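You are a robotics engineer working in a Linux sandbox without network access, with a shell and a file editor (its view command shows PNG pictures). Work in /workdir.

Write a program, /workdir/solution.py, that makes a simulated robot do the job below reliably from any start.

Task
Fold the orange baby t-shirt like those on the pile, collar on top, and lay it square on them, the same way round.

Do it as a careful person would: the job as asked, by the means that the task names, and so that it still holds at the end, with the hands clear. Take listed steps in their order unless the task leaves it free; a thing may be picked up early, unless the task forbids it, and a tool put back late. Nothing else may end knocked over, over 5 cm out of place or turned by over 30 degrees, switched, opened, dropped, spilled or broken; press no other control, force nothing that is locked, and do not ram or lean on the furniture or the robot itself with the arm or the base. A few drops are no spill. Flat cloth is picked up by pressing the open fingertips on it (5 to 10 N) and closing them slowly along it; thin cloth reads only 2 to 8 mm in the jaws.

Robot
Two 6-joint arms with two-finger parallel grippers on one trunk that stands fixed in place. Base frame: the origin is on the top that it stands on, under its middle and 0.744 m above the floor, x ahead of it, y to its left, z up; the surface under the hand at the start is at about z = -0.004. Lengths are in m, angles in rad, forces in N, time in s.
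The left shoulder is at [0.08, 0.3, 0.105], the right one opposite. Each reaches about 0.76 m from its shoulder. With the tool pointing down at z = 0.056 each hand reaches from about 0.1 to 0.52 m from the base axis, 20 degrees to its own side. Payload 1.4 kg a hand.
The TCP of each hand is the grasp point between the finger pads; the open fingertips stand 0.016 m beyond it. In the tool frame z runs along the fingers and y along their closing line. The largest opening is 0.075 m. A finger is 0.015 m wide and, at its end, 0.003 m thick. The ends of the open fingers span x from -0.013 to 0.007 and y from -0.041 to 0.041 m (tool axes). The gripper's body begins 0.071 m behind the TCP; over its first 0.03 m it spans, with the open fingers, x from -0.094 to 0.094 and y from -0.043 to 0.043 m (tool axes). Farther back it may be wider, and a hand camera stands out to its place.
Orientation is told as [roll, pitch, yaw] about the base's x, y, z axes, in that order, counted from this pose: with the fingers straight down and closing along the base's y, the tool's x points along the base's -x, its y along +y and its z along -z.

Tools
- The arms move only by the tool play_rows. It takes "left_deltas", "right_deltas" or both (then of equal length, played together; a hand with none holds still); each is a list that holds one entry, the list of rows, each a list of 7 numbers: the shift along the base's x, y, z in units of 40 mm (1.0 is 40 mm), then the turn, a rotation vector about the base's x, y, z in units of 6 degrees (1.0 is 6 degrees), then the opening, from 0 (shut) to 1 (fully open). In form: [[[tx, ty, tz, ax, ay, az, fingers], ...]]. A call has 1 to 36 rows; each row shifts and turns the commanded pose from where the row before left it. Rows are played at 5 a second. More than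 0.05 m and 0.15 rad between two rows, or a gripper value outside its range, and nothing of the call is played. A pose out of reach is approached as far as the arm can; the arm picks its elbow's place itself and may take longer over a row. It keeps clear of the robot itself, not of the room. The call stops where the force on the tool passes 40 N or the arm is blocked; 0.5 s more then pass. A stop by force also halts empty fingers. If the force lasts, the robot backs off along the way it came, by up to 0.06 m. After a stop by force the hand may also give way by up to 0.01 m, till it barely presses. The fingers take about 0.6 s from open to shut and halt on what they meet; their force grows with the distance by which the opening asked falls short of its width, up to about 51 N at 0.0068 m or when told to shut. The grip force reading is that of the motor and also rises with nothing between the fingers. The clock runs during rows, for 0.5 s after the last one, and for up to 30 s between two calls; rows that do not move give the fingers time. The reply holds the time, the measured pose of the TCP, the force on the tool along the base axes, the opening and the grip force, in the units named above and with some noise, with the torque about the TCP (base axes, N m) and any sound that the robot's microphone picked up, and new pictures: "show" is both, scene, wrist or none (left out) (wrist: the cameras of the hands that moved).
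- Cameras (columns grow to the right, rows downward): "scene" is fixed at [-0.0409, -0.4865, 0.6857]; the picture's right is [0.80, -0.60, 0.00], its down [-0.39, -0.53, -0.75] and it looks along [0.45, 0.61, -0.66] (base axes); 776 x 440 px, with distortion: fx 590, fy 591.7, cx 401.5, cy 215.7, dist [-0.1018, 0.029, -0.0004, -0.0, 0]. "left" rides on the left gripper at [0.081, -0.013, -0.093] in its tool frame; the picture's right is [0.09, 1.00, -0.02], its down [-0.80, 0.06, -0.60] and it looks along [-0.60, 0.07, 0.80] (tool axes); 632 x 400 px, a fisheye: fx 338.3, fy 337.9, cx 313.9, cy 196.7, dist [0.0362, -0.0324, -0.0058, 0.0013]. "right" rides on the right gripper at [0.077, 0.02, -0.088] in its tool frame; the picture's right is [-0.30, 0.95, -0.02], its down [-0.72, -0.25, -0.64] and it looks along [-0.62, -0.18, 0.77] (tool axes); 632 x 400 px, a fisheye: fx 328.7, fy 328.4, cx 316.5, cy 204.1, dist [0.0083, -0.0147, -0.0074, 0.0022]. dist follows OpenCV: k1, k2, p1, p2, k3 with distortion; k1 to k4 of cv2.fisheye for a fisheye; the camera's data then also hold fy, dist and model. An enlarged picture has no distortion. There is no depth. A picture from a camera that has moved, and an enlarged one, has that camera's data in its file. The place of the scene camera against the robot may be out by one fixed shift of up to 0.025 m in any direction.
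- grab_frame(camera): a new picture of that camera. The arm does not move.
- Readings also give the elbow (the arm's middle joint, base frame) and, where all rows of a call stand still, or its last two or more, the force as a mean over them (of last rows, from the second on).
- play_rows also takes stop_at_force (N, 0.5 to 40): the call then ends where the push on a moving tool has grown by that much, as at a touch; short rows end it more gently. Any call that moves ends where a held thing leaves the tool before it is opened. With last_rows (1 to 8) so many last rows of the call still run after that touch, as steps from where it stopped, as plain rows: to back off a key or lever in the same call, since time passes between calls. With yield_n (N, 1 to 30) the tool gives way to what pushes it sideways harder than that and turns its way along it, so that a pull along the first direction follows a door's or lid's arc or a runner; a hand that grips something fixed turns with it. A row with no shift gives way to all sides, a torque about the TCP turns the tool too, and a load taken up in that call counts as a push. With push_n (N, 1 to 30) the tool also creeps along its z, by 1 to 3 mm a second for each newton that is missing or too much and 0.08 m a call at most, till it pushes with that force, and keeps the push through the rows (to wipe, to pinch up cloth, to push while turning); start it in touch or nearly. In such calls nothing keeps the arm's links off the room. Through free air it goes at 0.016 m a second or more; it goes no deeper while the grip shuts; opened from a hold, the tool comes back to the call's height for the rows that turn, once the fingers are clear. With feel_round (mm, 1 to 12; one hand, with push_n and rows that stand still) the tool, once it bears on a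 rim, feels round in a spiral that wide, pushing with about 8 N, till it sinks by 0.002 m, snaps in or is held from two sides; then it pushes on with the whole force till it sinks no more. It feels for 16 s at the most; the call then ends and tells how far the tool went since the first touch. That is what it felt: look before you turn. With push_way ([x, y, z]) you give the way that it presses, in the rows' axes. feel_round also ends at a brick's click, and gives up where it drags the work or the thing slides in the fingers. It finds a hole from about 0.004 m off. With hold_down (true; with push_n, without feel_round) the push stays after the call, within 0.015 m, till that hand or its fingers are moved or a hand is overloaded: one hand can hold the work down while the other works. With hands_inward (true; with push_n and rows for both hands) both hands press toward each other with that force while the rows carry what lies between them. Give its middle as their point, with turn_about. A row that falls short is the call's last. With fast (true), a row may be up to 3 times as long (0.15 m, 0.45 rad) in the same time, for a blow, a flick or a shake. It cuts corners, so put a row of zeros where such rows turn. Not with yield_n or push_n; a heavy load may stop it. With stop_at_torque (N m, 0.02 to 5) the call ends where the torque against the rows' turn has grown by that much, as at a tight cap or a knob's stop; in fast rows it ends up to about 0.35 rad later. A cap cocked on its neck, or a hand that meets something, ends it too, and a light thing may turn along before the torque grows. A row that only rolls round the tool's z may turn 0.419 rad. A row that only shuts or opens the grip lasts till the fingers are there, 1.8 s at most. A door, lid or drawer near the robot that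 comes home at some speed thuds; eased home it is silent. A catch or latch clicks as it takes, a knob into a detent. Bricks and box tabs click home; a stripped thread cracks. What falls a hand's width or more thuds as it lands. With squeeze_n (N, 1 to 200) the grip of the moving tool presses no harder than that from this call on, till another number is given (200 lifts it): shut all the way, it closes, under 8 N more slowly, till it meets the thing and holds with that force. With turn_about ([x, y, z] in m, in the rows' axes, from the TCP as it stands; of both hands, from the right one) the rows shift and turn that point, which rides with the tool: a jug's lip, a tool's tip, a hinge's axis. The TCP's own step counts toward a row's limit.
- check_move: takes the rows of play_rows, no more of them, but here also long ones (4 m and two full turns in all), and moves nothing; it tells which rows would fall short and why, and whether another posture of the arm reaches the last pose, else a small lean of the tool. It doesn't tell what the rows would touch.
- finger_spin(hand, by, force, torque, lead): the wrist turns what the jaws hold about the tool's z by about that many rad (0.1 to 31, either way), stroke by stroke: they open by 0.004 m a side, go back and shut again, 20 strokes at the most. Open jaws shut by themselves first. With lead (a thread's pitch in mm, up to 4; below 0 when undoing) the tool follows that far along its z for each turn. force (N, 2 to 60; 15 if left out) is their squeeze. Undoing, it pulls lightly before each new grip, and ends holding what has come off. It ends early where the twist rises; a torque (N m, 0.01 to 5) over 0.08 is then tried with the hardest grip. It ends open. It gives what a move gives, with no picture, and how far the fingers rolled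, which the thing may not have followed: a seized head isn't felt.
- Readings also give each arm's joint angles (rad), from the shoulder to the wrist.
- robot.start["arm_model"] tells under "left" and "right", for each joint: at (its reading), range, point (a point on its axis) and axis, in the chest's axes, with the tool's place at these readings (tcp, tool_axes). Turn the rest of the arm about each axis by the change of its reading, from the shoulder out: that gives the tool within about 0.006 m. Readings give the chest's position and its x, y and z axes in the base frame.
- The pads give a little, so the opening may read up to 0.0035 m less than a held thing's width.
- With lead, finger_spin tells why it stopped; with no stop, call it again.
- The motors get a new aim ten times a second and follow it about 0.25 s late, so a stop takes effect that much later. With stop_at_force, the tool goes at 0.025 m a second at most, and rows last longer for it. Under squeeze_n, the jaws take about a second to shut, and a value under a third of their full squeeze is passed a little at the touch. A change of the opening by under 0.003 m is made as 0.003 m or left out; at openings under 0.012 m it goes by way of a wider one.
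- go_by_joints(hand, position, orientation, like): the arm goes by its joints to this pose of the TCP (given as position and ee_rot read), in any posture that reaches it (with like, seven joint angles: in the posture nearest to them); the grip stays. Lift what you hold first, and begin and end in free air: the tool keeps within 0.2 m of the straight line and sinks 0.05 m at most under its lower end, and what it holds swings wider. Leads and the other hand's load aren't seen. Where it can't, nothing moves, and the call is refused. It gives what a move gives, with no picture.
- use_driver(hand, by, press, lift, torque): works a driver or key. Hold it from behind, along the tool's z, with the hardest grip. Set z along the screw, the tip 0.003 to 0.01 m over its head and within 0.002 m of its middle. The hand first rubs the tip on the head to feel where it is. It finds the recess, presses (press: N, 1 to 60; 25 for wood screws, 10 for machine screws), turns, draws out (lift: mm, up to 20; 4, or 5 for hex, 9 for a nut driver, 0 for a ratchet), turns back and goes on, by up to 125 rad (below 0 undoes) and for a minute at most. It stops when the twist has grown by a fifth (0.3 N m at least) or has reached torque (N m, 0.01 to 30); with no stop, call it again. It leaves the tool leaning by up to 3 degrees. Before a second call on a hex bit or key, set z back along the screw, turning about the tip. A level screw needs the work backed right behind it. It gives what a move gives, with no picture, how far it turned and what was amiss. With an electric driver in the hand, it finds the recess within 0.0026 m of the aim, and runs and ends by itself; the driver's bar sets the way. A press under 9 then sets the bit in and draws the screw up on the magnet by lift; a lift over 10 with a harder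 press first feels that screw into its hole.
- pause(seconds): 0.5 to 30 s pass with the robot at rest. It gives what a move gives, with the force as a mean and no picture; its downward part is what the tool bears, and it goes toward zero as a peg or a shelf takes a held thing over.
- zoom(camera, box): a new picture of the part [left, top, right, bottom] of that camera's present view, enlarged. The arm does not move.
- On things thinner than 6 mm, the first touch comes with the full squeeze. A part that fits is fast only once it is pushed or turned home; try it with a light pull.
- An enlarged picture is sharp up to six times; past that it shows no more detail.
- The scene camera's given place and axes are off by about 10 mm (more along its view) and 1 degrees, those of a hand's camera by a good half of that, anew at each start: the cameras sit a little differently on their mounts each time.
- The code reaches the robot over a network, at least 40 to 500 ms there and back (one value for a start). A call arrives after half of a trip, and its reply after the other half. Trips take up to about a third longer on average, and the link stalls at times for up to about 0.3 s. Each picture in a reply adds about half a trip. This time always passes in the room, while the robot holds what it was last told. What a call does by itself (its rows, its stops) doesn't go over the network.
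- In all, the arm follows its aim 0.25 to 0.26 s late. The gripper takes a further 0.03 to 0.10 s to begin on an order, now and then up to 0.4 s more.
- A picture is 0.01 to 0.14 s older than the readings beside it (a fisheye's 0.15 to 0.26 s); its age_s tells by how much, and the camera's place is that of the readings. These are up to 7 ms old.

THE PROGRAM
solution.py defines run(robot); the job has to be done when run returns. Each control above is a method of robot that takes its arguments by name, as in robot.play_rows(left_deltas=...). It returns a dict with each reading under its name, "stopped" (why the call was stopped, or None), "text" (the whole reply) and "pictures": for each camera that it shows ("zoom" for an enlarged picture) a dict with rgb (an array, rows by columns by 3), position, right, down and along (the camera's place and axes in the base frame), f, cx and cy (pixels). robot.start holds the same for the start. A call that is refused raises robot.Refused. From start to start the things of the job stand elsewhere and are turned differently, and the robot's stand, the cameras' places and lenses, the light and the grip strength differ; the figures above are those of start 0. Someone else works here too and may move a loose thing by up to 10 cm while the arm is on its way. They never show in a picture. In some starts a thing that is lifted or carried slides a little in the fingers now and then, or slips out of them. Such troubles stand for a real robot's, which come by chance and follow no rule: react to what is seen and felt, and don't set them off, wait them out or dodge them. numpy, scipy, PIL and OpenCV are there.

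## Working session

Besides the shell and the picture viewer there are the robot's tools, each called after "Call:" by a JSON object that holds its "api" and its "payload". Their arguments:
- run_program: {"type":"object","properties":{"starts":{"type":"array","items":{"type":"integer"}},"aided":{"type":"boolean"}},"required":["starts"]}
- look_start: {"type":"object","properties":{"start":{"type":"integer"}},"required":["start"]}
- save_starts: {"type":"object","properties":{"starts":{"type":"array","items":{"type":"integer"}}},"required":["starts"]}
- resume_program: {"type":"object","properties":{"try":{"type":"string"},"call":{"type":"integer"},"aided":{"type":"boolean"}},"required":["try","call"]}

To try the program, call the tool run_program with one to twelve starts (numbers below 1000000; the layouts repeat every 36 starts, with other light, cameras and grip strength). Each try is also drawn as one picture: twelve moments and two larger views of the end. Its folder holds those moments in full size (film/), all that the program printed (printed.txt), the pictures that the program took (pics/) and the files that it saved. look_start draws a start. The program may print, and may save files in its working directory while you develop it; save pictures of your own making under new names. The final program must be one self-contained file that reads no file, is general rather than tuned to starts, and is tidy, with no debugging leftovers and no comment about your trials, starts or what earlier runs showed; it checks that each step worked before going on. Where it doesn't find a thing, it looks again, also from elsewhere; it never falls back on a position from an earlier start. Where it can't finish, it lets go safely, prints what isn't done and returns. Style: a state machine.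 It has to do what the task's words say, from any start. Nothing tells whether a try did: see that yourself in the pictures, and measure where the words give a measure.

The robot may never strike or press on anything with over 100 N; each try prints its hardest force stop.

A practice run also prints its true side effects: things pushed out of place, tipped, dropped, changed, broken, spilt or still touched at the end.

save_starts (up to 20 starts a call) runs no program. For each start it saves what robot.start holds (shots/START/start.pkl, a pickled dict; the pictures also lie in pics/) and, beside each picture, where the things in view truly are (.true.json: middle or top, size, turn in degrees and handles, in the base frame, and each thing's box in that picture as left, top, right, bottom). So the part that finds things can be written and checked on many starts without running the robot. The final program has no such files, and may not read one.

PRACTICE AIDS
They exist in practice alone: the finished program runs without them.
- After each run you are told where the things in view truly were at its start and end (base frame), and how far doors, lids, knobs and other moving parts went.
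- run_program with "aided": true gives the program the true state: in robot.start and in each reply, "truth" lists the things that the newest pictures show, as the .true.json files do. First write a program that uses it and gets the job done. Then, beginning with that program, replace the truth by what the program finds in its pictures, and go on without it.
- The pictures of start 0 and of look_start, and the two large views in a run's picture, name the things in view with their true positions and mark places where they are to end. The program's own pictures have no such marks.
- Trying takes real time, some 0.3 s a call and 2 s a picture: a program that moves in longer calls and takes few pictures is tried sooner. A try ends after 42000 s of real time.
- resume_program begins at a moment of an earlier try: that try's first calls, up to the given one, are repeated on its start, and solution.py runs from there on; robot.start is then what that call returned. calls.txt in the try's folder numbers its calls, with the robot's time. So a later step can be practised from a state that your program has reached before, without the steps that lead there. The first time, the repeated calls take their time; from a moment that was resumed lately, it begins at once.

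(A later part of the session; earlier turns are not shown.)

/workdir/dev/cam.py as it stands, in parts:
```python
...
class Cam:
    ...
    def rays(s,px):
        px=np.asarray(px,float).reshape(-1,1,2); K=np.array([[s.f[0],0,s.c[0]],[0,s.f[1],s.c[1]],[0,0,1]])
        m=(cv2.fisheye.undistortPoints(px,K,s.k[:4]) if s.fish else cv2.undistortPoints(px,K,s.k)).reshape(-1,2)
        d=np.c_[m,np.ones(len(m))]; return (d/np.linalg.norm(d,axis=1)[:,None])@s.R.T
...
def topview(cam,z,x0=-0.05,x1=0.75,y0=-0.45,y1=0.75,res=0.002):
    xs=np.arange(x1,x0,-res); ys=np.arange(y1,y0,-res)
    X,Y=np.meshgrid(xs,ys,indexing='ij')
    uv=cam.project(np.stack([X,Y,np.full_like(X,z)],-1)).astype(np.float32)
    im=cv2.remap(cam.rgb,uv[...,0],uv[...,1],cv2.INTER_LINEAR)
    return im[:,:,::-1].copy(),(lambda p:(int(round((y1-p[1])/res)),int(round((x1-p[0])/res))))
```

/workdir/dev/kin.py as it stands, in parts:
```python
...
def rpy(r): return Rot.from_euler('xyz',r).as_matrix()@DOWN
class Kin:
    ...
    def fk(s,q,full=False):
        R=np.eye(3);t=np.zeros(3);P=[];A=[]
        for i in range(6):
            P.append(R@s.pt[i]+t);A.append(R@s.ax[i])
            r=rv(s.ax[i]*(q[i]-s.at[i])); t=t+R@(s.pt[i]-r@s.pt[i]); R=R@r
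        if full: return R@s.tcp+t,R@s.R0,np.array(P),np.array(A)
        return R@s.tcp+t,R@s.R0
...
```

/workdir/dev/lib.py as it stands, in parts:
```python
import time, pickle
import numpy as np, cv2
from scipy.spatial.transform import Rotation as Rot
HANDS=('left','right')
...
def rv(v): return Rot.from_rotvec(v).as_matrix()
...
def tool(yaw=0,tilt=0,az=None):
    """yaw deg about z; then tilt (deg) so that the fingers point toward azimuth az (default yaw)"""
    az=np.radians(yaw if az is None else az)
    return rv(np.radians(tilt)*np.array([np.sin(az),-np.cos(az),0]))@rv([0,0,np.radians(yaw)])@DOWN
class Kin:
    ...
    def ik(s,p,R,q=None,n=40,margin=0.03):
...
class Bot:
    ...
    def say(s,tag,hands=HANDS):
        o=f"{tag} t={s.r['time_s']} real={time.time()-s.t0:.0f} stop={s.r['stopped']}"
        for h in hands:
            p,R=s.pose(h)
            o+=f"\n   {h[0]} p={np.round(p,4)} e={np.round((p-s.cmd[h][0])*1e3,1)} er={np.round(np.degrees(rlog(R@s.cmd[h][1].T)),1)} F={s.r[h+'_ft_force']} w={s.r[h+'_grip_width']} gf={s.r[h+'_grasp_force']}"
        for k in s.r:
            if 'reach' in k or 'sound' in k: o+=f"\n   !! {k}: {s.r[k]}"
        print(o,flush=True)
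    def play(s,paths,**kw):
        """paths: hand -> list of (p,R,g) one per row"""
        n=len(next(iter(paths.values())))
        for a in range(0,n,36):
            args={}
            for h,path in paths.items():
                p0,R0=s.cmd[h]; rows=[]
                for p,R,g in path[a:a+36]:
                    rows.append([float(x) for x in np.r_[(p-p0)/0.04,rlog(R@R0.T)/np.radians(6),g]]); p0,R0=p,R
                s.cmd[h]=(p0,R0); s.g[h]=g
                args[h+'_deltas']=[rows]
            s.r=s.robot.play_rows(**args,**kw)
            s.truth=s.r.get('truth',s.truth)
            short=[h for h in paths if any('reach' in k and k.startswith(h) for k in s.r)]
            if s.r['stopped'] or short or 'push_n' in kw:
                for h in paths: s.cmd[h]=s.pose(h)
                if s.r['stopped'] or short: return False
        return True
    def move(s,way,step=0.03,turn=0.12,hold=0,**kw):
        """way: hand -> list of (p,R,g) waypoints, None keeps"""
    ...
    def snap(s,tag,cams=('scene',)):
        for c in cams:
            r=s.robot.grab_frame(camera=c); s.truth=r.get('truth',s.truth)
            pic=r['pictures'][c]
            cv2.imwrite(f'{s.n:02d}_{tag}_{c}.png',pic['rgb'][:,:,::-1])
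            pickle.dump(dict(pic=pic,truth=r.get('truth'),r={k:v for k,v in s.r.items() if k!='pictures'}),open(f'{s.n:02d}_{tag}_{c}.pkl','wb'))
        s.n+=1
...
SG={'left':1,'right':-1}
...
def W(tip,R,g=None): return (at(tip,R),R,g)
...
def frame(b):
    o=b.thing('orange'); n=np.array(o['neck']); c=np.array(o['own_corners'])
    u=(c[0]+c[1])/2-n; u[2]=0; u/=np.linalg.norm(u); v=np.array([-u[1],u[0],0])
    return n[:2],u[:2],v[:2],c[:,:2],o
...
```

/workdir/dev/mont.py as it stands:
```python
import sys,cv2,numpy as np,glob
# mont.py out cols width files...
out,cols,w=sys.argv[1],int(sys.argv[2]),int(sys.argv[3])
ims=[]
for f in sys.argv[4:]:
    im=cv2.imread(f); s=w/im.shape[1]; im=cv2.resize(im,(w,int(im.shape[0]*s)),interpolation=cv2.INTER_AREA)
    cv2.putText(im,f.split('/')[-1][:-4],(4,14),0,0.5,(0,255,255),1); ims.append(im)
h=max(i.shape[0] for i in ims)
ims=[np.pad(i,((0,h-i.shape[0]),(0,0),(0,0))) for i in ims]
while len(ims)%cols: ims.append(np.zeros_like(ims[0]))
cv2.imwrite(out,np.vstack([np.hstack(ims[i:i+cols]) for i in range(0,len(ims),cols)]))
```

```bash
cd /workdir
cd runs; for s in 0 4 5 6 10 32 13 35 23; do cp 007_start$s/00_lift_left.png /tmp/s${s}_l.png; done; python3 ../dev/mont.py ../dev/m.png 3 480 /tmp/s0_l.png /tmp/s4_l.png /tmp/s5_l.png /tmp/s6_l.png /tmp/s10_l.png /tmp/s32_l.png /tmp/s13_l.png /tmp/s35_l.png /tmp/s23_l.png
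```

```text
(no output)
```

View /workdir/dev/m.png

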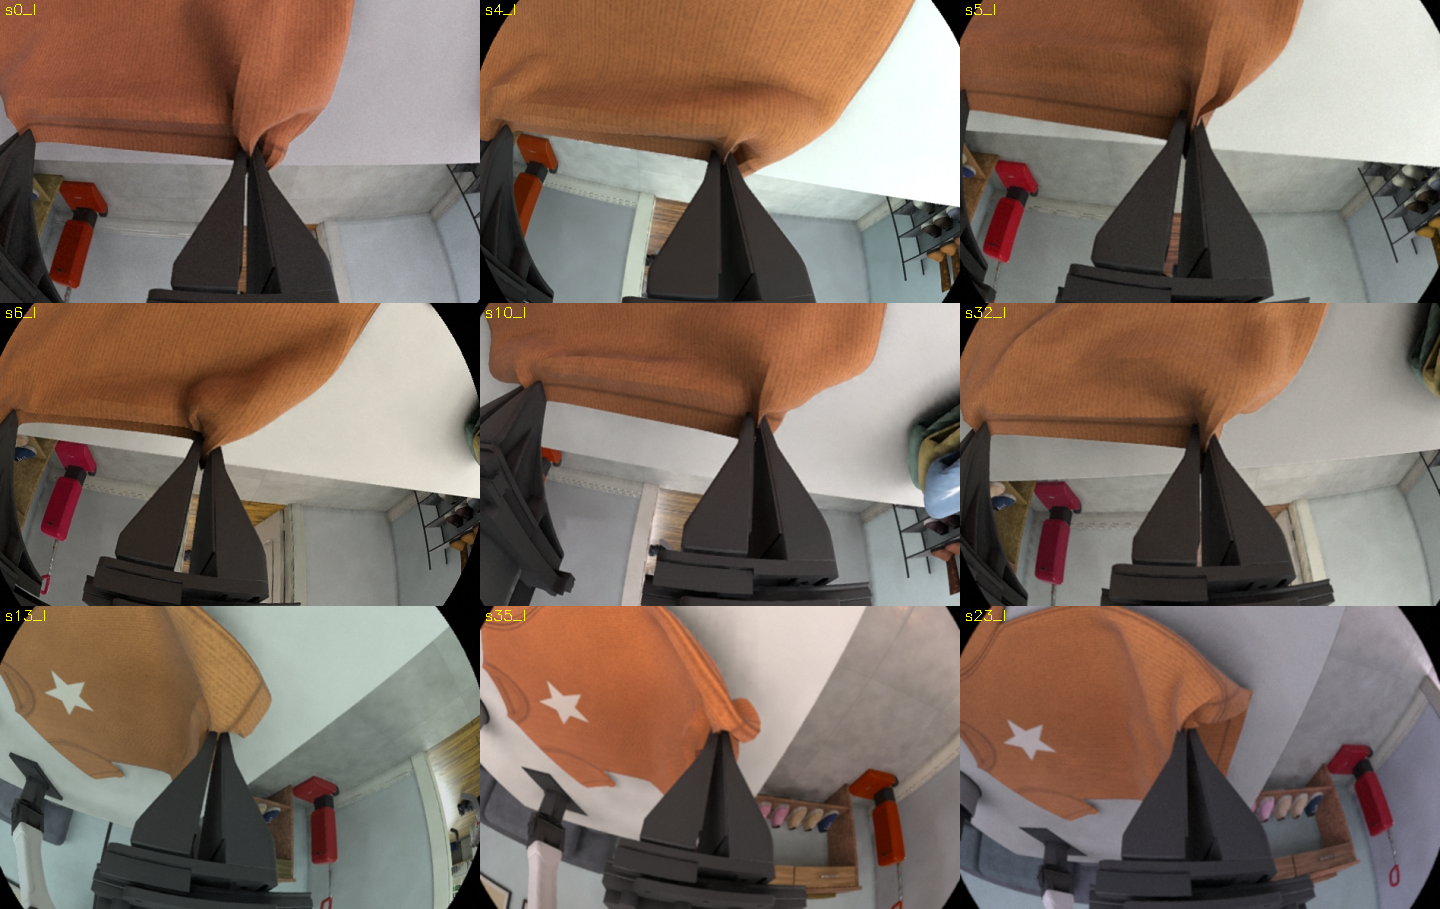

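```bash
cd /workdir; python3 - <<'E'
s=open('dev/lib.py').read()
s=s.replace("import time, pickle\n","import time, pickle, builtins\n_LOG=open('log.txt','a')\ndef print(*a,**k):\n    builtins.print(*a,file=_LOG,flush=True)\n",1)
s=s.replace("            s.truth=s.r.get('truth',s.truth)\n","            s.truth=s.r.get('truth',s.truth)\n            s.log.append(dict(cmd=dict(s.cmd),r={k:v for k,v in s.r.items() if k not in('pictures','text')}))\n",1)
open('dev/lib.py','w').write(s)
E
cat > dev/e4.py <<'E'
def run(robot):
    b=Bot(robot)
    n,u,v,c,o=frame(b); zt=o['centre'][2]-0.002; star=n+0.12*u
    b.snap('start',('scene',))
    rng=np.random.default_rng(1)
    # press tests on the bare table, right hand
    h='right'
    for xy,yaw,t in [((0.25,-0.42),0,0),((0.45,-0.36),0,15),((0.36,-0.40),-60,20)]:
        R=tool(yaw,t)
        b.move({h:[W([*xy,0.06],R,0.5),W([*xy,0.012],R)]},hold=2)
        for d in (0.005,0.015,0.025,0.035,0.015):
            b.move({h:[W([*xy,zt-d],R)]},hold=2); b.say('d%.3f'%d,[h])
        b.move({h:[W([*xy,0.08],R)]})
    for h in HANDS[::-1]:
        s=SG[h]; k=0
        b.move({h:[W([0.3,0.28*s,0.14],tool(0,10),1)]})
        while k<16:
            yaw=rng.uniform(-75,30)*s; tilt=rng.uniform(0,35); z=rng.uniform(0.05,0.2)
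            R=tool(yaw,tilt,-s*rng.uniform(10,70))
            cam=R@np.array([0.08,0,-0.09]); d=R@np.array([-0.38,0,0.92])
            if d[2]>-0.4: continue
            p=np.r_[star+rng.uniform(-0.05,0.05,2),0]-d*(z+cam[2])/-d[2]-cam
            if p[0]<0.14 or p[0]+cam[0]<0.1 or b.kin[h].ik(p,R,margin=0.1)[1]>1e-3 or abs(p[1]-0.3*s)+abs(p[0]-0.06)<0.16 or p[1]>0.18 and z<0.12: continue
            if b.move({h:[(p,R,1)]},hold=2):
                b.snap('v',(h,)); k+=1
            else:
                k+=1
        b.move({h:[W([0.3,0.1*s,0.15],tool(0,20),1),W([0.3,0.3*s,0.15],tool(0,15),1)]})
    pickle.dump(dict(log=b.log,start={k:v for k,v in robot.start.items() if k!='pictures'}),open('log.pkl','wb'))
E
cat dev/lib.py dev/e4.py > solution.py
```

```text
(no output)
```

Call:
{"api": "run_program", "payload": {"starts": [4,5,10,34,17,6], "aided": true}}

```text
start 4: the program ran to its end; ended at 139 s after 90 calls; force stops 0; side effects: none; picture: runs/008_start4/film.png
truly, at the start (base frame, m): orange baby t-shirt middle [0.348, -0.004, -0.006], its own corners (two of the hem, then the upper outer ends) [[0.526, -0.144, -0.006], [0.534, 0.125, -0.004], [0.266, 0.207, -0.005], [0.254, -0.211, -0.005]], the middle of its top edge [0.187, 0.001, -0.006], 100% lying open; folded blue baby t-shirt middle [0.397, 0.419, 0.042], turned 105.0 degrees; folded yellow baby t-shirt middle [0.394, 0.409, 0.022], turned 106.0 degrees; folded green baby t-shirt middle [0.398, 0.416, 0.002], turned 104.0 degrees
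truly, at the end (base frame, m): orange baby t-shirt middle [0.348, -0.004, -0.006], its own corners (two of the hem, then the upper outer ends) [[0.526, -0.144, -0.006], [0.534, 0.125, -0.004], [0.266, 0.207, -0.005], [0.254, -0.211, -0.005]], the middle of its top edge [0.187, 0.001, -0.006], 100% lying open; folded blue baby t-shirt middle [0.397, 0.419, 0.042], turned 105.0 degrees; folded yellow baby t-shirt middle [0.394, 0.409, 0.022], turned 106.0 degrees; folded green baby t-shirt middle [0.398, 0.416, 0.002], turned 104.0 degrees

start 5: the program ran to its end; ended at 130 s after 90 calls; force stops 0; side effects: none; picture: runs/008_start5/film.png
truly, at the start (base frame, m): orange baby t-shirt middle [0.323, 0.02, -0.003], its own corners (two of the hem, then the upper outer ends) [[0.506, -0.113, -0.003], [0.503, 0.156, -0.001], [0.233, 0.229, -0.002], [0.237, -0.189, -0.002]], the middle of its top edge [0.162, 0.019, -0.003], 100% lying open; folded blue baby t-shirt middle [0.248, 0.405, 0.045], turned 122.0 degrees; folded yellow baby t-shirt middle [0.248, 0.399, 0.025], turned 123.0 degrees; folded green baby t-shirt middle [0.25, 0.406, 0.005], turned 120.0 degrees
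truly, at the end (base frame, m): orange baby t-shirt middle [0.323, 0.02, -0.003], its own corners (two of the hem, then the upper outer ends) [[0.506, -0.113, -0.003], [0.503, 0.156, -0.001], [0.233, 0.229, -0.002], [0.237, -0.189, -0.002]], the middle of its top edge [0.162, 0.019, -0.003], 100% lying open; folded blue baby t-shirt middle [0.248, 0.405, 0.045], turned 122.0 degrees; folded yellow baby t-shirt middle [0.248, 0.399, 0.025], turned 123.0 degrees; folded green baby t-shirt middle [0.25, 0.406, 0.005], turned 120.0 degrees

start 10: the program ran to its end; ended at 130 s after 90 calls; force stops 0; side effects: none; picture: runs/008_start10/film.png
truly, at the start (base frame, m): orange baby t-shirt middle [0.322, 0.086, -0.008], its own corners (two of the hem, then the upper outer ends) [[0.503, -0.05, -0.008], [0.505, 0.219, -0.006], [0.236, 0.295, -0.007], [0.233, -0.123, -0.007]], the middle of its top edge [0.161, 0.087, -0.008], 100% lying open; folded blue baby t-shirt middle [0.473, 0.412, 0.04], turned 48.0 degrees; folded yellow baby t-shirt middle [0.469, 0.411, 0.02], turned 50.0 degrees; folded green baby t-shirt middle [0.477, 0.41, 0.0], turned 47.0 degrees
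truly, at the end (base frame, m): orange baby t-shirt middle [0.322, 0.086, -0.008], its own corners (two of the hem, then the upper outer ends) [[0.503, -0.05, -0.008], [0.505, 0.219, -0.006], [0.236, 0.295, -0.007], [0.233, -0.123, -0.007]], the middle of its top edge [0.161, 0.087, -0.008], 100% lying open; folded blue baby t-shirt middle [0.473, 0.412, 0.04], turned 48.0 degrees; folded yellow baby t-shirt middle [0.469, 0.411, 0.02], turned 50.0 degrees; folded green baby t-shirt middle [0.477, 0.41, 0.0], turned 47.0 degrees

start 34: the program ran to its end; ended at 143 s after 90 calls; force stops 0; side effects: none; picture: runs/008_start34/film.png
truly, at the start (base frame, m): orange baby t-shirt middle [0.332, -0.011, -0.001], its own corners (two of the hem, then the upper outer ends) [[0.527, -0.125, -0.001], [0.498, 0.143, 0.001], [0.221, 0.187, 0.0], [0.267, -0.228, 0.0]], the middle of its top edge [0.172, -0.029, -0.001], 100% lying open; folded blue baby t-shirt middle [0.32, 0.349, 0.047], turned 110.0 degrees; folded yellow baby t-shirt middle [0.318, 0.339, 0.027], turned 111.0 degrees; folded green baby t-shirt middle [0.321, 0.347, 0.007], turned 109.0 degrees
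truly, at the end (base frame, m): orange baby t-shirt middle [0.332, -0.011, -0.001], its own corners (two of the hem, then the upper outer ends) [[0.527, -0.125, -0.001], [0.498, 0.143, 0.001], [0.221, 0.187, 0.0], [0.267, -0.228, 0.0]], the middle of its top edge [0.172, -0.029, -0.001], 100% lying open; folded blue baby t-shirt middle [0.32, 0.349, 0.047], turned 110.0 degrees; folded yellow baby t-shirt middle [0.318, 0.339, 0.027], turned 111.0 degrees; folded green baby t-shirt middle [0.321, 0.347, 0.007], turned 109.0 degrees

start 17: the program ran to its end; ended at 135 s after 90 calls; force stops 0; side effects: none; picture: runs/008_start17/film.png
truly, at the start (base frame, m): orange baby t-shirt middle [0.353, 0.083, -0.006], its own corners (two of the hem, then the upper outer ends) [[0.53, -0.058, -0.006], [0.539, 0.211, -0.004], [0.272, 0.295, -0.005], [0.258, -0.123, -0.005]], the middle of its top edge [0.192, 0.088, -0.007], 100% lying open; folded blue baby t-shirt middle [0.381, 0.434, 0.042], turned 83.0 degrees; folded yellow baby t-shirt middle [0.377, 0.432, 0.022], turned 84.0 degrees; folded green baby t-shirt middle [0.383, 0.439, 0.002], turned 82.0 degrees
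truly, at the end (base frame, m): orange baby t-shirt middle [0.353, 0.083, -0.006], its own corners (two of the hem, then the upper outer ends) [[0.53, -0.058, -0.006], [0.539, 0.211, -0.004], [0.272, 0.295, -0.005], [0.258, -0.123, -0.005]], the middle of its top edge [0.192, 0.088, -0.007], 100% lying open; folded blue baby t-shirt middle [0.381, 0.434, 0.042], turned 83.0 degrees; folded yellow baby t-shirt middle [0.377, 0.432, 0.022], turned 84.0 degrees; folded green baby t-shirt middle [0.383, 0.439, 0.002], turned 82.0 degrees

start 6: the program ran to its end; ended at 143 s after 90 calls; force stops 0; side effects: none; picture: runs/008_start6/film.png
truly, at the start (base frame, m): orange baby t-shirt middle [0.347, 0.028, -0.004], its own corners (two of the hem, then the upper outer ends) [[0.513, -0.125, -0.004], [0.542, 0.142, -0.002], [0.282, 0.245, -0.003], [0.237, -0.17, -0.003]], the middle of its top edge [0.187, 0.045, -0.005], 100% lying open; folded blue baby t-shirt middle [0.393, 0.396, 0.044], turned 78.0 degrees; folded yellow baby t-shirt middle [0.389, 0.401, 0.024], turned 79.0 degrees; folded green baby t-shirt middle [0.396, 0.406, 0.004], turned 76.0 degrees
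truly, at the end (base frame, m): orange baby t-shirt middle [0.347, 0.028, -0.004], its own corners (two of the hem, then the upper outer ends) [[0.513, -0.125, -0.004], [0.542, 0.142, -0.002], [0.282, 0.245, -0.003], [0.237, -0.17, -0.003]], the middle of its top edge [0.187, 0.045, -0.005], 100% lying open; folded blue baby t-shirt middle [0.393, 0.396, 0.044], turned 78.0 degrees; folded yellow baby t-shirt middle [0.389, 0.401, 0.024], turned 79.0 degrees; folded green baby t-shirt middle [0.396, 0.406, 0.004], turned 76.0 degrees
```

```bash
cd /workdir; cat > dev/stiff.py <<'E'
import sys,pickle,glob; sys.path.insert(0,'dev')
from kin import *
np.set_printoptions(precision=3,suppress=True,linewidth=160)
DQ=[];T=[];G=[]
for f in sorted(glob.glob('runs/008_*/log.pkl')):
    d=pickle.load(open(f,'rb')); st=d['start']
    k=Kin(st['arm_model']['right'],np.array(st['chest position']))
    dq_=[];t_=[]
    for i,e in enumerate(d['log'][:21]):
        r=e['r']; q=np.array(r['right_joint angles'])[[0,1,3,4,5,6]]
        p,R,P,A=k.fk(q,True); J=np.vstack([np.cross(A,p-P).T,A.T])
        pm=np.array(r['right_position']); Rm=rpy(r['right_ee_rot'])
        qm,_=k.ik(pm,Rm,q,margin=0); qc,er=k.ik(*e['cmd']['right'],q,margin=0)
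        tau=-J.T@np.r_[r['right_ft_force'],r['right_moment']]
        if 'start4' in f and i<14: print(i,'fk err',(p-pm)*1e3,'e',(pm-e['cmd']['right'][0])*1e3,'p',pm,'F',r['right_ft_force'],'dq',qc-qm,'tau',tau)
        dq_.append(qc-qm);t_.append(tau)
    dq_=np.array(dq_);t_=np.array(t_)
    print(f,[np.round(np.r_[np.polyfit(dq_[:,j],t_[:,j],1),np.std(t_[:,j]-np.polyval(np.polyfit(dq_[:,j],t_[:,j],1),dq_[:,j]))],2).tolist() for j in range(6)])
E
python3 dev/stiff.py
```

```text
runs/008_start10/log.pkl [[56.22, 0.12, 0.32], [61.63, 0.75, 1.3], [61.82, 0.67, 0.61], [6.32, -0.12, 0.31], [6.77, 0.0, 0.09], [4.55, 0.01, 0.04]]
runs/008_start17/log.pkl [[49.44, 0.01, 0.29], [80.6, 0.29, 0.77], [64.2, 0.34, 0.65], [4.55, -0.06, 0.25], [14.43, 0.06, 0.13], [5.49, -0.0, 0.04]]
runs/008_start34/log.pkl [[54.23, 0.03, 0.31], [77.77, 0.32, 0.91], [63.02, 0.36, 0.69], [4.72, 0.03, 0.26], [10.26, -0.0, 0.11], [5.05, -0.01, 0.04]]
0 fk err [ 0.319  0.506 -0.181] e [ 2.3 -0.7  6.3] p [ 0.249 -0.421  0.034] F [0.5, 0.6, 1.4] dq [ 0.     0.015  0.014 -0.013  0.    -0.012] tau [-0.134  0.265  0.303 -0.041  0.116 -0.067]
1 fk err [-0.028  0.602  0.048] e [-1.4  1.3  5.8] p [ 0.246 -0.419  0.009] F [-1.1, 1.2, 2.2] dq [-0.     0.011  0.013 -0.031  0.    -0.011] tau [-0.053  0.26  -0.182 -0.489  0.046 -0.093]
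2 fk err [-0.376 -0.03  -0.137] e [-1.4  1.2 15.1] p [ 0.246 -0.419  0.008] F [0.3, 1.1, 11.6] dq [ 0.     0.031  0.034 -0.072 -0.    -0.011] tau [-0.239  2.392  2.115 -0.429 -0.182 -0.051]
3 fk err [ 0.042 -0.423 -0.181] e [-1.4  1.  24.4] p [ 0.246 -0.419  0.007] F [1.6, 2.4, 21.5] dq [-0.     0.052  0.053 -0.113 -0.001 -0.01 ] tau [-0.657  4.486  4.162 -0.637 -0.178 -0.088]
4 fk err [-0.081 -0.075 -0.11 ] e [-3.7  2.  32.1] p [ 0.243 -0.418  0.005] F [1.4, 4.1, 28.3] dq [-0.004  0.075  0.063 -0.153 -0.007 -0.011] tau [-0.957  5.819  5.094 -1.053 -0.218 -0.148]
5 fk err [ 0.104 -0.058 -0.198] e [-1.5  1.  15. ] p [ 0.245 -0.419  0.008] F [1.1, 2.4, 15.9] dq [-0.004  0.032  0.032 -0.069 -0.007 -0.011] tau [-0.606  3.386  3.062 -0.449 -0.049 -0.076]
6 fk err [-0.067  0.144 -0.089] e [ 3.7 -0.6 -8.6] p [ 0.251 -0.421  0.087] F [0.4, 1.2, -0.4] dq [-0.008 -0.014 -0.021  0.04  -0.007 -0.015] tau [-0.227 -0.049 -0.101  0.006  0.212 -0.103]
7 fk err [ 0.1   -0.365  0.227] e [ 1.239 -3.8    9.622] p [ 0.444 -0.364  0.036] F [0.7, 0.3, 2.1] dq [ 0.004  0.016  0.015 -0.018 -0.008  0.012] tau [-0.2    0.777  0.716  0.162  0.03   0.038]
8 fk err [ 0.046 -0.29  -0.327] e [-2.861 -3.2    8.622] p [ 0.44  -0.363  0.01 ] F [-1.2, -0.7, 4.9] dq [ 0.005  0.018  0.01  -0.031 -0.007  0.012] tau [ 0.342  1.687  0.885 -0.171 -0.264  0.061]
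9 fk err [ 0.097 -0.115  0.056] e [-2.761 -3.4   18.022] p [ 0.44  -0.363  0.01 ] F [0.2, 0.3, 10.0] dq [ 0.005  0.032  0.029 -0.064 -0.007  0.012] tau [-0.137  3.52   2.443  0.076 -0.091  0.031]
10 fk err [ 0.134 -0.021 -0.22 ] e [-2.761 -3.5   27.422] p [ 0.44  -0.363  0.009] F [-2.1, -1.9, 16.5] dq [ 0.005  0.051  0.042 -0.091 -0.008  0.012] tau [ 0.846  5.687  3.437 -0.276 -0.255  0.058]
11 fk err [-0.189  0.216 -0.433] e [-2.861 -3.5   36.722] p [ 0.44  -0.363  0.008] F [-3.5, -1.4, 20.4] dq [ 0.005  0.071  0.053 -0.119 -0.008  0.012] tau [ 0.653  6.892  3.868 -0.613 -0.084  0.093]
12 fk err [-0.461  0.008 -0.463] e [-2.961 -3.4   18.022] p [ 0.44  -0.363  0.01 ] F [-1.9, -0.6, 12.9] dq [ 0.005  0.039  0.019 -0.053 -0.008  0.011] tau [ 0.328  4.357  2.517 -0.347  0.05  -0.012]
13 fk err [-0.019 -0.009 -0.218] e [  4.339  -3.8   -13.178] p [ 0.447 -0.364  0.082] F [0.1, 0.1, -1.1] dq [ 0.003 -0.025 -0.017  0.04  -0.008  0.01 ] tau [-0.065 -0.352 -0.219  0.055 -0.005  0.024]
runs/008_start4/log.pkl [[36.79, -0.04, 0.37], [81.09, 0.45, 0.79], [64.5, 0.48, 0.64], [5.14, -0.03, 0.19], [11.05, 0.0, 0.14], [6.48, -0.02, 0.05]]
runs/008_start5/log.pkl [[87.58, -0.2, 0.35], [78.63, 0.3, 0.81], [61.36, 0.46, 0.54], [7.3, -0.05, 0.24], [7.47, -0.05, 0.11], [7.37, -0.03, 0.04]]
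runs/008_start6/log.pkl [[37.3, -0.14, 0.25], [83.18, 0.34, 0.93], [56.97, 0.64, 0.87], [5.34, -0.03, 0.22], [9.23, -0.14, 0.14], [5.82, -0.02, 0.05]]
```

```bash
cd /workdir
cat > dev/seg.py <<'E'
import numpy as np, cv2
def classes(rgb):
    im=cv2.GaussianBlur(rgb.astype(np.float32),(0,0),0.8)+3
    s=im.sum(2); mx=im.max(2); sat=(mx-im.min(2))/mx
    g=(sat<0.22)&(s>np.percentile(s,55))
    wb=np.median(im[g],axis=0) if g.sum()>200 else np.ones(3)*150
    n=im/wb; lr=np.log(n[...,0]/n[...,2]); lg=np.log(n[...,0]/n[...,1]); lum=n.mean(2)
    orange=(lr>0.55)&(lg>0.25)&(lg<0.85*lr)&(lum>0.15)
    pale=(abs(lr)<0.3)&(lum>0.55)
    return orange,pale,lr,lg,lum
def edges(rgb):
    o,p,*_=classes(rgb)
    o=cv2.morphologyEx(o.astype(np.uint8),cv2.MORPH_OPEN,np.ones((3,3)))
    n,lab,st,_=cv2.connectedComponentsWithStats(o)
    if n<2: return np.zeros((0,2)),o
    o=np.isin(lab,[i for i in range(1,n) if st[i,4]>400]).astype(np.uint8)
    cs,_=cv2.findContours(o,cv2.RETR_LIST,cv2.CHAIN_APPROX_NONE)
    P=np.vstack([c[:,0] for c in cs if len(c)>40]) if cs else np.zeros((0,2),int)
    near=cv2.dilate(p.astype(np.uint8),np.ones((7,7)))
    h,w=o.shape
    ok=(near[P[:,1],P[:,0]]>0)&(P[:,0]>3)&(P[:,1]>3)&(P[:,0]<w-4)&(P[:,1]<h-4)
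    return P[ok].astype(float),o
E
cat > dev/t2.py <<'E'
import sys,pickle,glob; sys.path.insert(0,'dev')
from seg import *
ims=[]
for f in sorted(glob.glob('runs/008_*/*_v_*.pkl'))[3::16]:
    rgb=pickle.load(open(f,'rb'))['pic']['rgb']; P,o=edges(rgb); im=rgb[:,:,::-1].copy()
    for p in P.astype(int): im[p[1],p[0]]=(0,255,0)
    ims.append(cv2.resize(cv2.dilate(im,np.ones((2,2))),None,fx=.6,fy=.6,interpolation=cv2.INTER_AREA))
cv2.imwrite('dev/m.png',np.vstack([np.hstack(ims[i:i+4]) for i in range(0,12,4)]))
E
python3 dev/t2.py
```

```text
(no output)
```

View /workdir/dev/m.png

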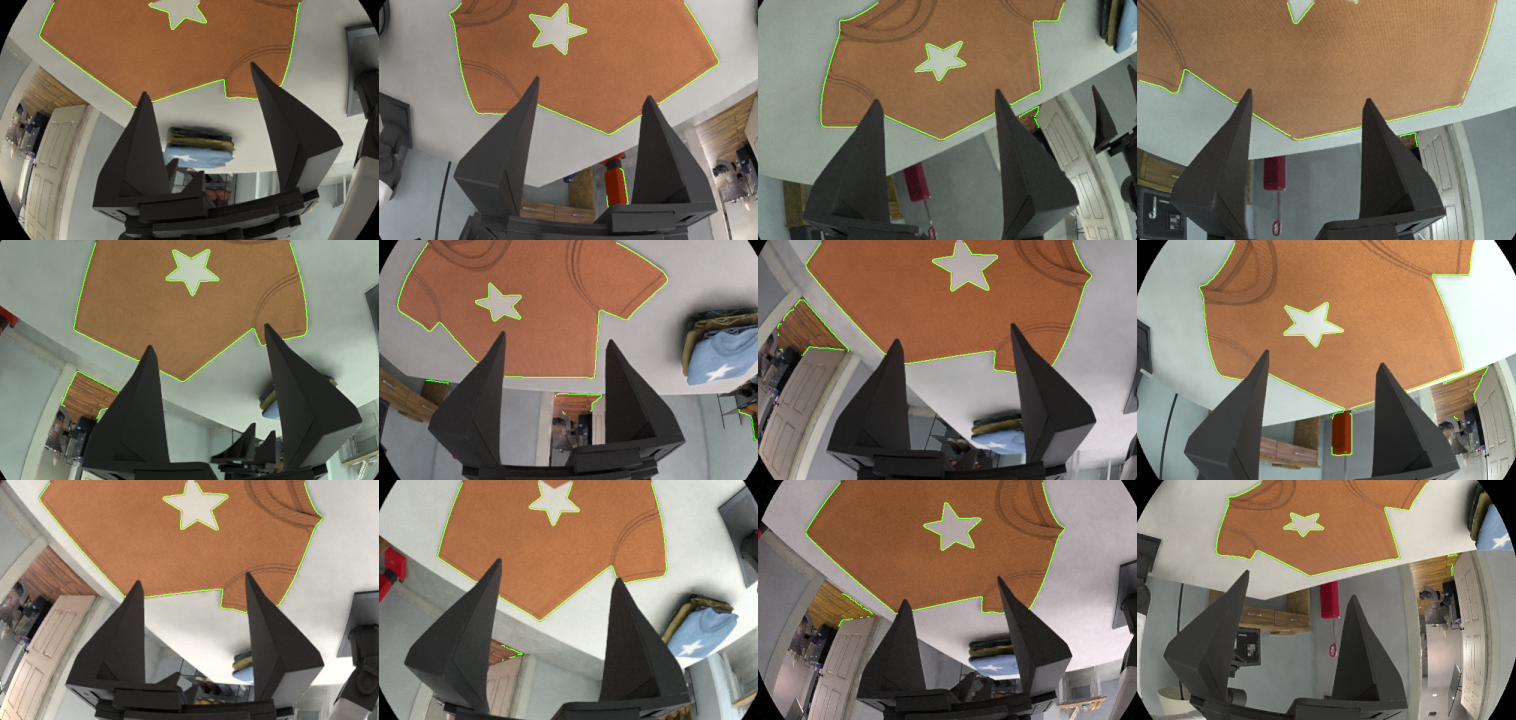

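```bash
cd /workdir; cat > dev/pnp.py <<'E'
import sys,pickle,glob; sys.path.insert(0,'dev')
from seg import *; from cam import *; from kin import *
from scipy.optimize import least_squares
np.set_printoptions(precision=1,suppress=True,linewidth=170)
T0=np.array([.343,.135, .13,.13, .14,.17, .073,.209, .025,.125, -.003,.055, -.012,.045, 0.0, .115,.036,.0145])
def segs(T):
    h=T[:14].reshape(-1,2); poly=np.vstack([h,[[T[14],0]],h[::-1]*[1,-1]])
    a=np.arange(10)*np.pi/5; r=np.where(np.arange(10)%2,T[17],T[16]); star=np.c_[T[15]-r*np.cos(a),r*np.sin(a)]
    A=np.vstack([poly,star]); B=np.vstack([np.roll(poly,-1,0),np.roll(star,-1,0)]); return A,B
def dist(P,A,B):
    D=B-A; t=np.clip(((P[:,None]-A)*D).sum(2)/(D*D).sum(1),0,1); E=P[:,None]-A-t[...,None]*D
    d=np.hypot(E[...,0],E[...,1]); i=d.argmin(1); k=np.arange(len(P))
    return d[k,i]*np.sign(E[k,i,0]*D[i,1]-E[k,i,1]*D[i,0])
V=[]
for f in sorted(glob.glob('runs/008_*/*_v_*.pkl')):
    d=pickle.load(open(f,'rb')); c=Cam(d['pic']); h='left' if 'left' in f else 'right'
    o=[t for t in d['truth'] if 'orange' in t['name']][0]; C=np.array(o['own_corners']); n=np.array(o['neck'])
    u=(C[0]+C[1])/2-n; u[2]=0; u/=np.linalg.norm(u); M=np.array([u[:2],[-u[1],u[0]]]); z=o['centre'][2]+0.001
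    P,_=edges(c.rgb); P=P[::6]; r=c.rays(P); ok=r[:,2]<-0.25; r=r[ok]
    X=(c.p+r*((z-c.p[2])/r[:,2])[:,None])[:,:2]; r=r[abs(dist((X-n[:2])@M.T,*segs(T0)))<0.07]
    V.append(dict(f=f,h=h,c=c,r=r,n=n,M=M,z=z,x=np.zeros(6),tcp=np.array(d['r'][h+'_position']),R=rpy(d['r'][h+'_ee_rot']),q=np.array(d['r'][h+'_joint angles'])[[0,1,3,4,5,6]]))
def pts(v,x):
    Rw=rv(x[:3]); p=v['tcp']+Rw@(v['c'].p-v['tcp'])+x[3:]; r=v['r']@Rw.T
    t=(v['z']-p[2])/r[:,2]; return ((p+r*t[:,None])[:,:2]-v['n'][:2])@v['M'].T, -r[:,2]/t
T=T0.copy()
for it in range(3):
    S=segs(T)
    for v in V:
        def res(x):
            P,w=pts(v,x); return np.r_[dist(P,*S)*np.sqrt(w*4)/0.002,x[:3]/0.1,x[3:]/0.03]
        for fs in ((10,3,1) if it==0 else (1,)):
            s=least_squares(res,v['x'],loss='cauchy',f_scale=fs,x_scale=[.05]*3+[.01]*3,max_nfev=25); v['x']=s.x
        v['rms']=np.median(abs(s.fun))*2; v['sd']=np.sqrt(np.diag(np.linalg.inv(s.jac.T@s.jac)))
    P=np.vstack([pts(v,v['x'])[0][::3] for v in V])
    T=least_squares(lambda t:np.r_[dist(P,*segs(t))/0.002,(t-T0)[[0,1,6,7]]/0.00003],T,loss='cauchy',x_scale=0.01).x
    print(T*1e3)
pickle.dump([{k:v[k] for k in('f','h','x','tcp','R','q','sd','rms')} for v in V],open('dev/pnp.pkl','wb'))
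import itertools
for key,g in itertools.groupby(V,lambda v:(v['f'].split('/')[1],v['h'])):
    g=[v for v in g if v['rms']<0.9 and v['sd'][3:].max()<0.004]
    wt=np.degrees([v['R'].T@v['x'][:3] for v in g]); tt=np.array([v['R'].T@v['x'][3:] for v in g])*1e3; tw=np.array([v['x'][3:] for v in g])*1e3
    print(key,len(g),'rot(tool)',wt.mean(0),'+-',wt.std(0),'tcp(tool)',tt.mean(0),'+-',tt.std(0),'tcp(world)',tw.mean(0),'+-',tw.std(0))
E
time python3 dev/pnp.py
```

```text
/workdir/dev/pnp.py:30: RuntimeWarning: invalid value encountered in sqrt
  P,w=pts(v,x); return np.r_[dist(P,*S)*np.sqrt(w*4)/0.002,x[:3]/0.1,x[3:]/0.03]
/workdir/dev/pnp.py:33: RuntimeWarning: invalid value encountered in sqrt
  v['rms']=np.median(abs(s.fun))*2; v['sd']=np.sqrt(np.diag(np.linalg.inv(s.jac.T@s.jac)))
Traceback (most recent call last):
  File "/workdir/dev/pnp.py", line 32, in <module>
    s=least_squares(res,v['x'],loss='cauchy',f_scale=fs,x_scale=[.05]*3+[.01]*3,max_nfev=25); v['x']=s.x
ValueError: array must not contain infs or NaNs

real	0m12.109s
user	0m11.764s
sys	0m0.597s
```

```bash
cd /workdir; sed -i 's/np.sqrt(w\*4)/v["w"]/; s/^T=T0.copy()/T=T0.copy()\nfor v in V: v["w"]=np.sqrt(4*pts(v,np.zeros(6))[1])/; s/np.linalg.inv(s.jac.T@s.jac)/np.linalg.pinv(s.jac.T@s.jac+np.eye(6))/' dev/pnp.py; time OMP_NUM_THREADS=1 python3 dev/pnp.py
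```

```text
[343.  135.  130.  130.  140.  170.   73.  209.   25.  125.   -3.   55.  -12.   45.    0.  115.   36.1  14.6]
[343.  135.  130.  130.  140.  170.   73.  209.   25.  125.   -3.   55.  -12.   45.    0.  115.   36.1  14.7]
[343.  135.  130.  130.  140.  170.   73.  209.   25.  125.   -3.   55.  -12.   45.    0.  115.   36.1  14.7]
('008_start10', 'right') 7 rot(tool) [ 1.1 -0.  -1.6] +- [1.5 0.7 0.5] tcp(tool) [-13.2  -1.8  38.9] +- [ 5.1  3.8 12.5] tcp(world) [ 15.3  13.8 -33.4] +- [ 6.4 15.9  7.5]
('008_start10', 'left') 0 rot(tool) nan +- nan tcp(tool) nan +- nan tcp(world) nan +- nan
('008_start17', 'right') 1 rot(tool) [4.6 1.1 0.5] +- [0. 0. 0.] tcp(tool) [-17.5 -12.4  37.8] +- [0. 0. 0.] tcp(world) [ 26.4  -4.2 -34.3] +- [0. 0. 0.]
('008_start17', 'left') 3 rot(tool) [ 2.8 -2.4  0.6] +- [3.4 2.1 1.2] tcp(tool) [-13.2   4.   28.3] +- [ 6.   4.7 16.6] tcp(world) [ 21.2  -9.6 -21.8] +- [11.4  6.5 11.7]
('008_start34', 'right') 0 rot(tool) nan +- nan tcp(tool) nan +- nan tcp(world) nan +- nan
('008_start34', 'left') 2 rot(tool) [ -7.6 -22.3 -16.3] +- [11.1 28.8 14.5] tcp(tool) [-32.8  42.9  47.8] +- [16.4 24.7  1.4] tcp(world) [ 57.5 -16.1 -38.4] +- [31.3  1.8  7.7]
('008_start4', 'right') 1 rot(tool) [ 2.4  1.2 -0.6] +- [0. 0. 0.] tcp(tool) [-11.3  -8.   34.9] +- [0. 0. 0.] tcp(world) [ 25.6   9.5 -25.9] +- [0. 0. 0.]
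('008_start4', 'left') 0 rot(tool) nan +- nan tcp(tool) nan +- nan tcp(world) nan +- nan
('008_start5', 'right') 7 rot(tool) [ 1.8 -0.1 -1.6] +- [1.5 0.6 0.5] tcp(tool) [-18.1  -2.7  38.6] +- [ 5.4  4.7 13.8] tcp(world) [ 19.9  16.3 -29.9] +- [ 7.9 19.4  8.4]
('008_start5', 'left') 2 rot(tool) [4.6 4.1 0.4] +- [3.7 1.3 0. ] tcp(tool) [-6.6 14.6 29.3] +- [8.1 6.4 8.9] tcp(world) [ 18.1  -2.9 -27.7] +- [ 2.5 11.   8.4]
('008_start6', 'right') 2 rot(tool) [5.2 1.7 0.7] +- [6.2 1.  1.7] tcp(tool) [ 2.7  1.1 23.1] +- [0.4 7.7 0.8] tcp(world) [ -3.7  -1.4 -23.6] +- [3.3 4.2 1. ]
('008_start6', 'left') 3 rot(tool) [ 4.1 -4.1  2. ] +- [3.7 5.  1.6] tcp(tool) [-15.1   5.4  33.8] +- [ 4.4  3.8 11.5] tcp(world) [ 23.5 -10.4 -26.7] +- [ 6.4  5.4 11.1]/workdir/dev/pnp.py:43: RuntimeWarning: Mean of empty slice.
  print(key,len(g),'rot(tool)',wt.mean(0),'+-',wt.std(0),'tcp(tool)',tt.mean(0),'+-',tt.std(0),'tcp(world)',tw.mean(0),'+-',tw.std(0))
numpy/_core/_methods.py:144: RuntimeWarning: invalid value encountered in scalar divide
  ret = ret.dtype.type(ret / rcount)
numpy/_core/_methods.py:222: RuntimeWarning: Degrees of freedom <= 0 for slice
  ret = _var(a, axis=axis, dtype=dtype, out=out, ddof=ddof,
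numpy/_core/_methods.py:180: RuntimeWarning: invalid value encountered in divide
  arrmean = um.true_divide(arrmean, div, out=arrmean,
numpy/_core/_methods.py:214: RuntimeWarning: invalid value encountered in scalar divide
  ret = ret.dtype.type(ret / rcount)

real	0m18.969s
user	0m18.292s
sys	0m0.789s
```

```bash
cd /workdir; python3 - <<'E'
s=open('dev/pnp.py').read()
a=s.index('T=T0.copy()\nfor v'); b=s.index('pickle.dump([')
s=s[:a]+'''def gn(res,x,prior,sd,scales):
    for sc in scales:
        r=res(x); J=np.array([(res(x+1e-5*e)-r)/1e-5 for e in np.eye(len(x))]).T
        w=1/(1+(r/sc)**2)/max(sc,0.002)**2; H=J.T@(J*w[:,None])+np.diag(1/sd**2)
        x=x-np.linalg.solve(H,J.T@(w*r)+(x-prior)/sd**2)
    return x,np.median(abs(r))*1e3,np.sqrt(np.diag(np.linalg.inv(H)))
T=T0.copy()
for v in V: v["w"]=np.sqrt(4*pts(v,np.zeros(6))[1])
for it in range(8):
    S=segs(T)
    for v in V:
        v['x'],v['rms'],v['sd']=gn(lambda x:dist(pts(v,x)[0],*S)*v['w'],v['x'],np.zeros(6),np.array([.1]*3+[[0.0005,0.001,0.002,0.004][it] if it<4 else .02]*3),[.02,.02,.01,.01,.005,.005] if it<3 else [.004,.002,.002,.002])
    P=np.vstack([pts(v,v['x'])[0][::3] for v in V])
    sd=np.full(len(T),0.02); sd[[0,1,6,7]]=1e-6
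    T=gn(lambda t:dist(P,*segs(t)),T,T0,sd,[.01,.005,.003,.002])[0]
    print(T*1e3,np.median([v['rms'] for v in V]))
'''+s[b:]
open('dev/pnp.py','w').write(s)
E
time OMP_NUM_THREADS=1 python3 dev/pnp.py 2>&1 | cut -c1-220
```

```text
numpy/_core/fromnumeric.py:3860: RuntimeWarning: Mean of empty slice.
  return _methods._mean(a, axis=axis, dtype=dtype,
numpy/_core/_methods.py:144: RuntimeWarning: invalid value encountered in scalar divide
  ret = ret.dtype.type(ret / rcount)
/workdir/dev/pnp.py:46: RuntimeWarning: Mean of empty slice.
  print(key,len(g),'rot(tool)',wt.mean(0),'+-',wt.std(0),'tcp(tool)',tt.mean(0),'+-',tt.std(0),'tcp(world)',tw.mean(0),'+-',tw.std(0))
numpy/_core/_methods.py:222: RuntimeWarning: Degrees of freedom <= 0 for slice
  ret = _var(a, axis=axis, dtype=dtype, out=out, ddof=ddof,
numpy/_core/_methods.py:180: RuntimeWarning: invalid value encountered in divide
  arrmean = um.true_divide(arrmean, div, out=arrmean,
numpy/_core/_methods.py:214: RuntimeWarning: invalid value encountered in scalar divide
  ret = ret.dtype.type(ret / rcount)
[343.  135.  130.1 130.  139.3 170.5  73.  209.   24.8 124.6  -4.2  52.1 -12.5  45.5   1.1 115.   36.   14.5] nan
[343.  135.  127.5 130.1 140.4 169.5  73.  209.   24.4 123.9  -4.2  52.3 -12.6  44.9   1.4 115.   36.   14.5] nan
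[343.  135.  126.1 130.2 141.1 168.3  73.  209.   25.9 126.6  -4.7  51.7 -12.8  44.6   1.6 115.   36.   14.6] nan
[343.  135.  125.3 130.1 141.4 168.1  73.  209.   26.1 127.   -4.8  51.5 -12.7  44.5   1.6 115.   36.1  14.6] nan
[343.  135.  124.9 130.4 141.6 168.1  73.  209.   26.4 127.5  -4.5  52.4 -12.5  44.    1.5 115.   36.1  14.6] nan
[343.  135.  124.9 130.7 141.7 168.1  73.  209.   26.8 128.3  -4.1  53.2 -12.3  43.8   1.4 115.1  36.9  14.6] nan
[343.  135.  124.7 130.8 141.7 168.2  73.  209.   27.  128.7  -3.3  54.5 -12.1  43.6   1.3 115.   37.   14.7] nan
[343.  135.  124.5 130.8 141.8 168.3  73.  209.   27.3 129.4  -4.6  51.5 -13.7  43.5   2.5 115.   37.   14.7] nan
('008_start10', 'right') 2 rot(tool) [ 1.4  0.7 -1.5] +- [0.4 0.5 0.4] tcp(tool) [-15.8   0.6  43.2] +- [ 5.7  4.8 11.8] tcp(world) [ 15.3  26.2 -34.6] +- [9.  6.7 8.2]
('008_start10', 'left') 0 rot(tool) nan +- nan tcp(tool) nan +- nan tcp(world) nan +- nan
('008_start17', 'right') 1 rot(tool) [16.1 -8.5  2.1] +- [0. 0. 0.] tcp(tool) [-21.9  -0.7  36.4] +- [0. 0. 0.] tcp(world) [ 24.6  -9.5 -33.3] +- [0. 0. 0.]
('008_start17', 'left') 2 rot(tool) [ 6.6 -2.7 -0. ] +- [1.7 3.  1. ] tcp(tool) [-9.3 12.8 14.8] +- [5.2 4.8 3.3] tcp(world) [ 19.    2.9 -10.1] +- [7.4 1.6 1.3]
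('008_start34', 'right') 0 rot(tool) nan +- nan tcp(tool) nan +- nan tcp(world) nan +- nan
('008_start34', 'left') 0 rot(tool) nan +- nan tcp(tool) nan +- nan tcp(world) nan +- nan
('008_start4', 'right') 1 rot(tool) [ 2.4  1.3 -0.7] +- [0. 0. 0.] tcp(tool) [-10.4  -7.9  32.8] +- [0. 0. 0.] tcp(world) [ 24.1   8.5 -24.4] +- [0. 0. 0.]
('008_start4', 'left') 0 rot(tool) nan +- nan tcp(tool) nan +- nan tcp(world) nan +- nan
('008_start5', 'right') 2 rot(tool) [ 1.6  0.6 -1.2] +- [0.  0.1 0.3] tcp(tool) [-23.4  -4.8  45.5] +- [4.1 0.6 7.9] tcp(world) [ 29.   26.6 -32.2] +- [1.1 9.5 7.2]
('008_start5', 'left') 2 rot(tool) [5.1 4.3 0.5] +- [4.3 1.3 0.1] tcp(tool) [-5.4 14.6 26.1] +- [ 8.2  6.5 10.1] tcp(world) [ 17.3  -1.5 -24.8] +- [ 2.2 11.4  9.5]
('008_start6', 'right') 1 rot(tool) [11.3  2.3  2.4] +- [0. 0. 0.] tcp(tool) [ 4.4  9.6 21.9] +- [0. 0. 0.] tcp(world) [ -8.5   1.7 -22.7] +- [0. 0. 0.]
('008_start6', 'left') 2 rot(tool) [  7.7 -14.1   2.6] +- [1.3 2.2 2.1] tcp(tool) [-12.5   8.   39.6] +- [2.  1.8 2.5] tcp(world) [ 16.6 -12.6 -36.7] +- [4.  1.6 1.4]
real	0m19.523s
user	0m18.773s
sys	0m0.864s
```

```bash
cd /workdir; cat >> dev/pnp.py <<'E'
ims=[]
import copy
for v in V[3::16]:
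    c=copy.copy(v['c']); 
    for x,in ((np.zeros(6),),):
        im,px=topview(c,v['z'],0.05,0.6,-0.3,0.35,0.0017)
        for a,b in zip(*segs(T)): cv2.line(im,px(v['n'][:2]+a@v['M']),px(v['n'][:2]+b@v['M']),(255,0,255),1)
        cv2.putText(im,v['f'][9:]+' %.1f'%v['rms'],(4,14),0,0.45,(0,255,255),1); ims.append(im)
cv2.imwrite('dev/m.png',np.vstack([np.hstack(ims[i:i+4]) for i in range(0,12,4)]))
E
OMP_NUM_THREADS=1 python3 dev/pnp.py >/dev/null 2>&1
```

```text
(no output)
```

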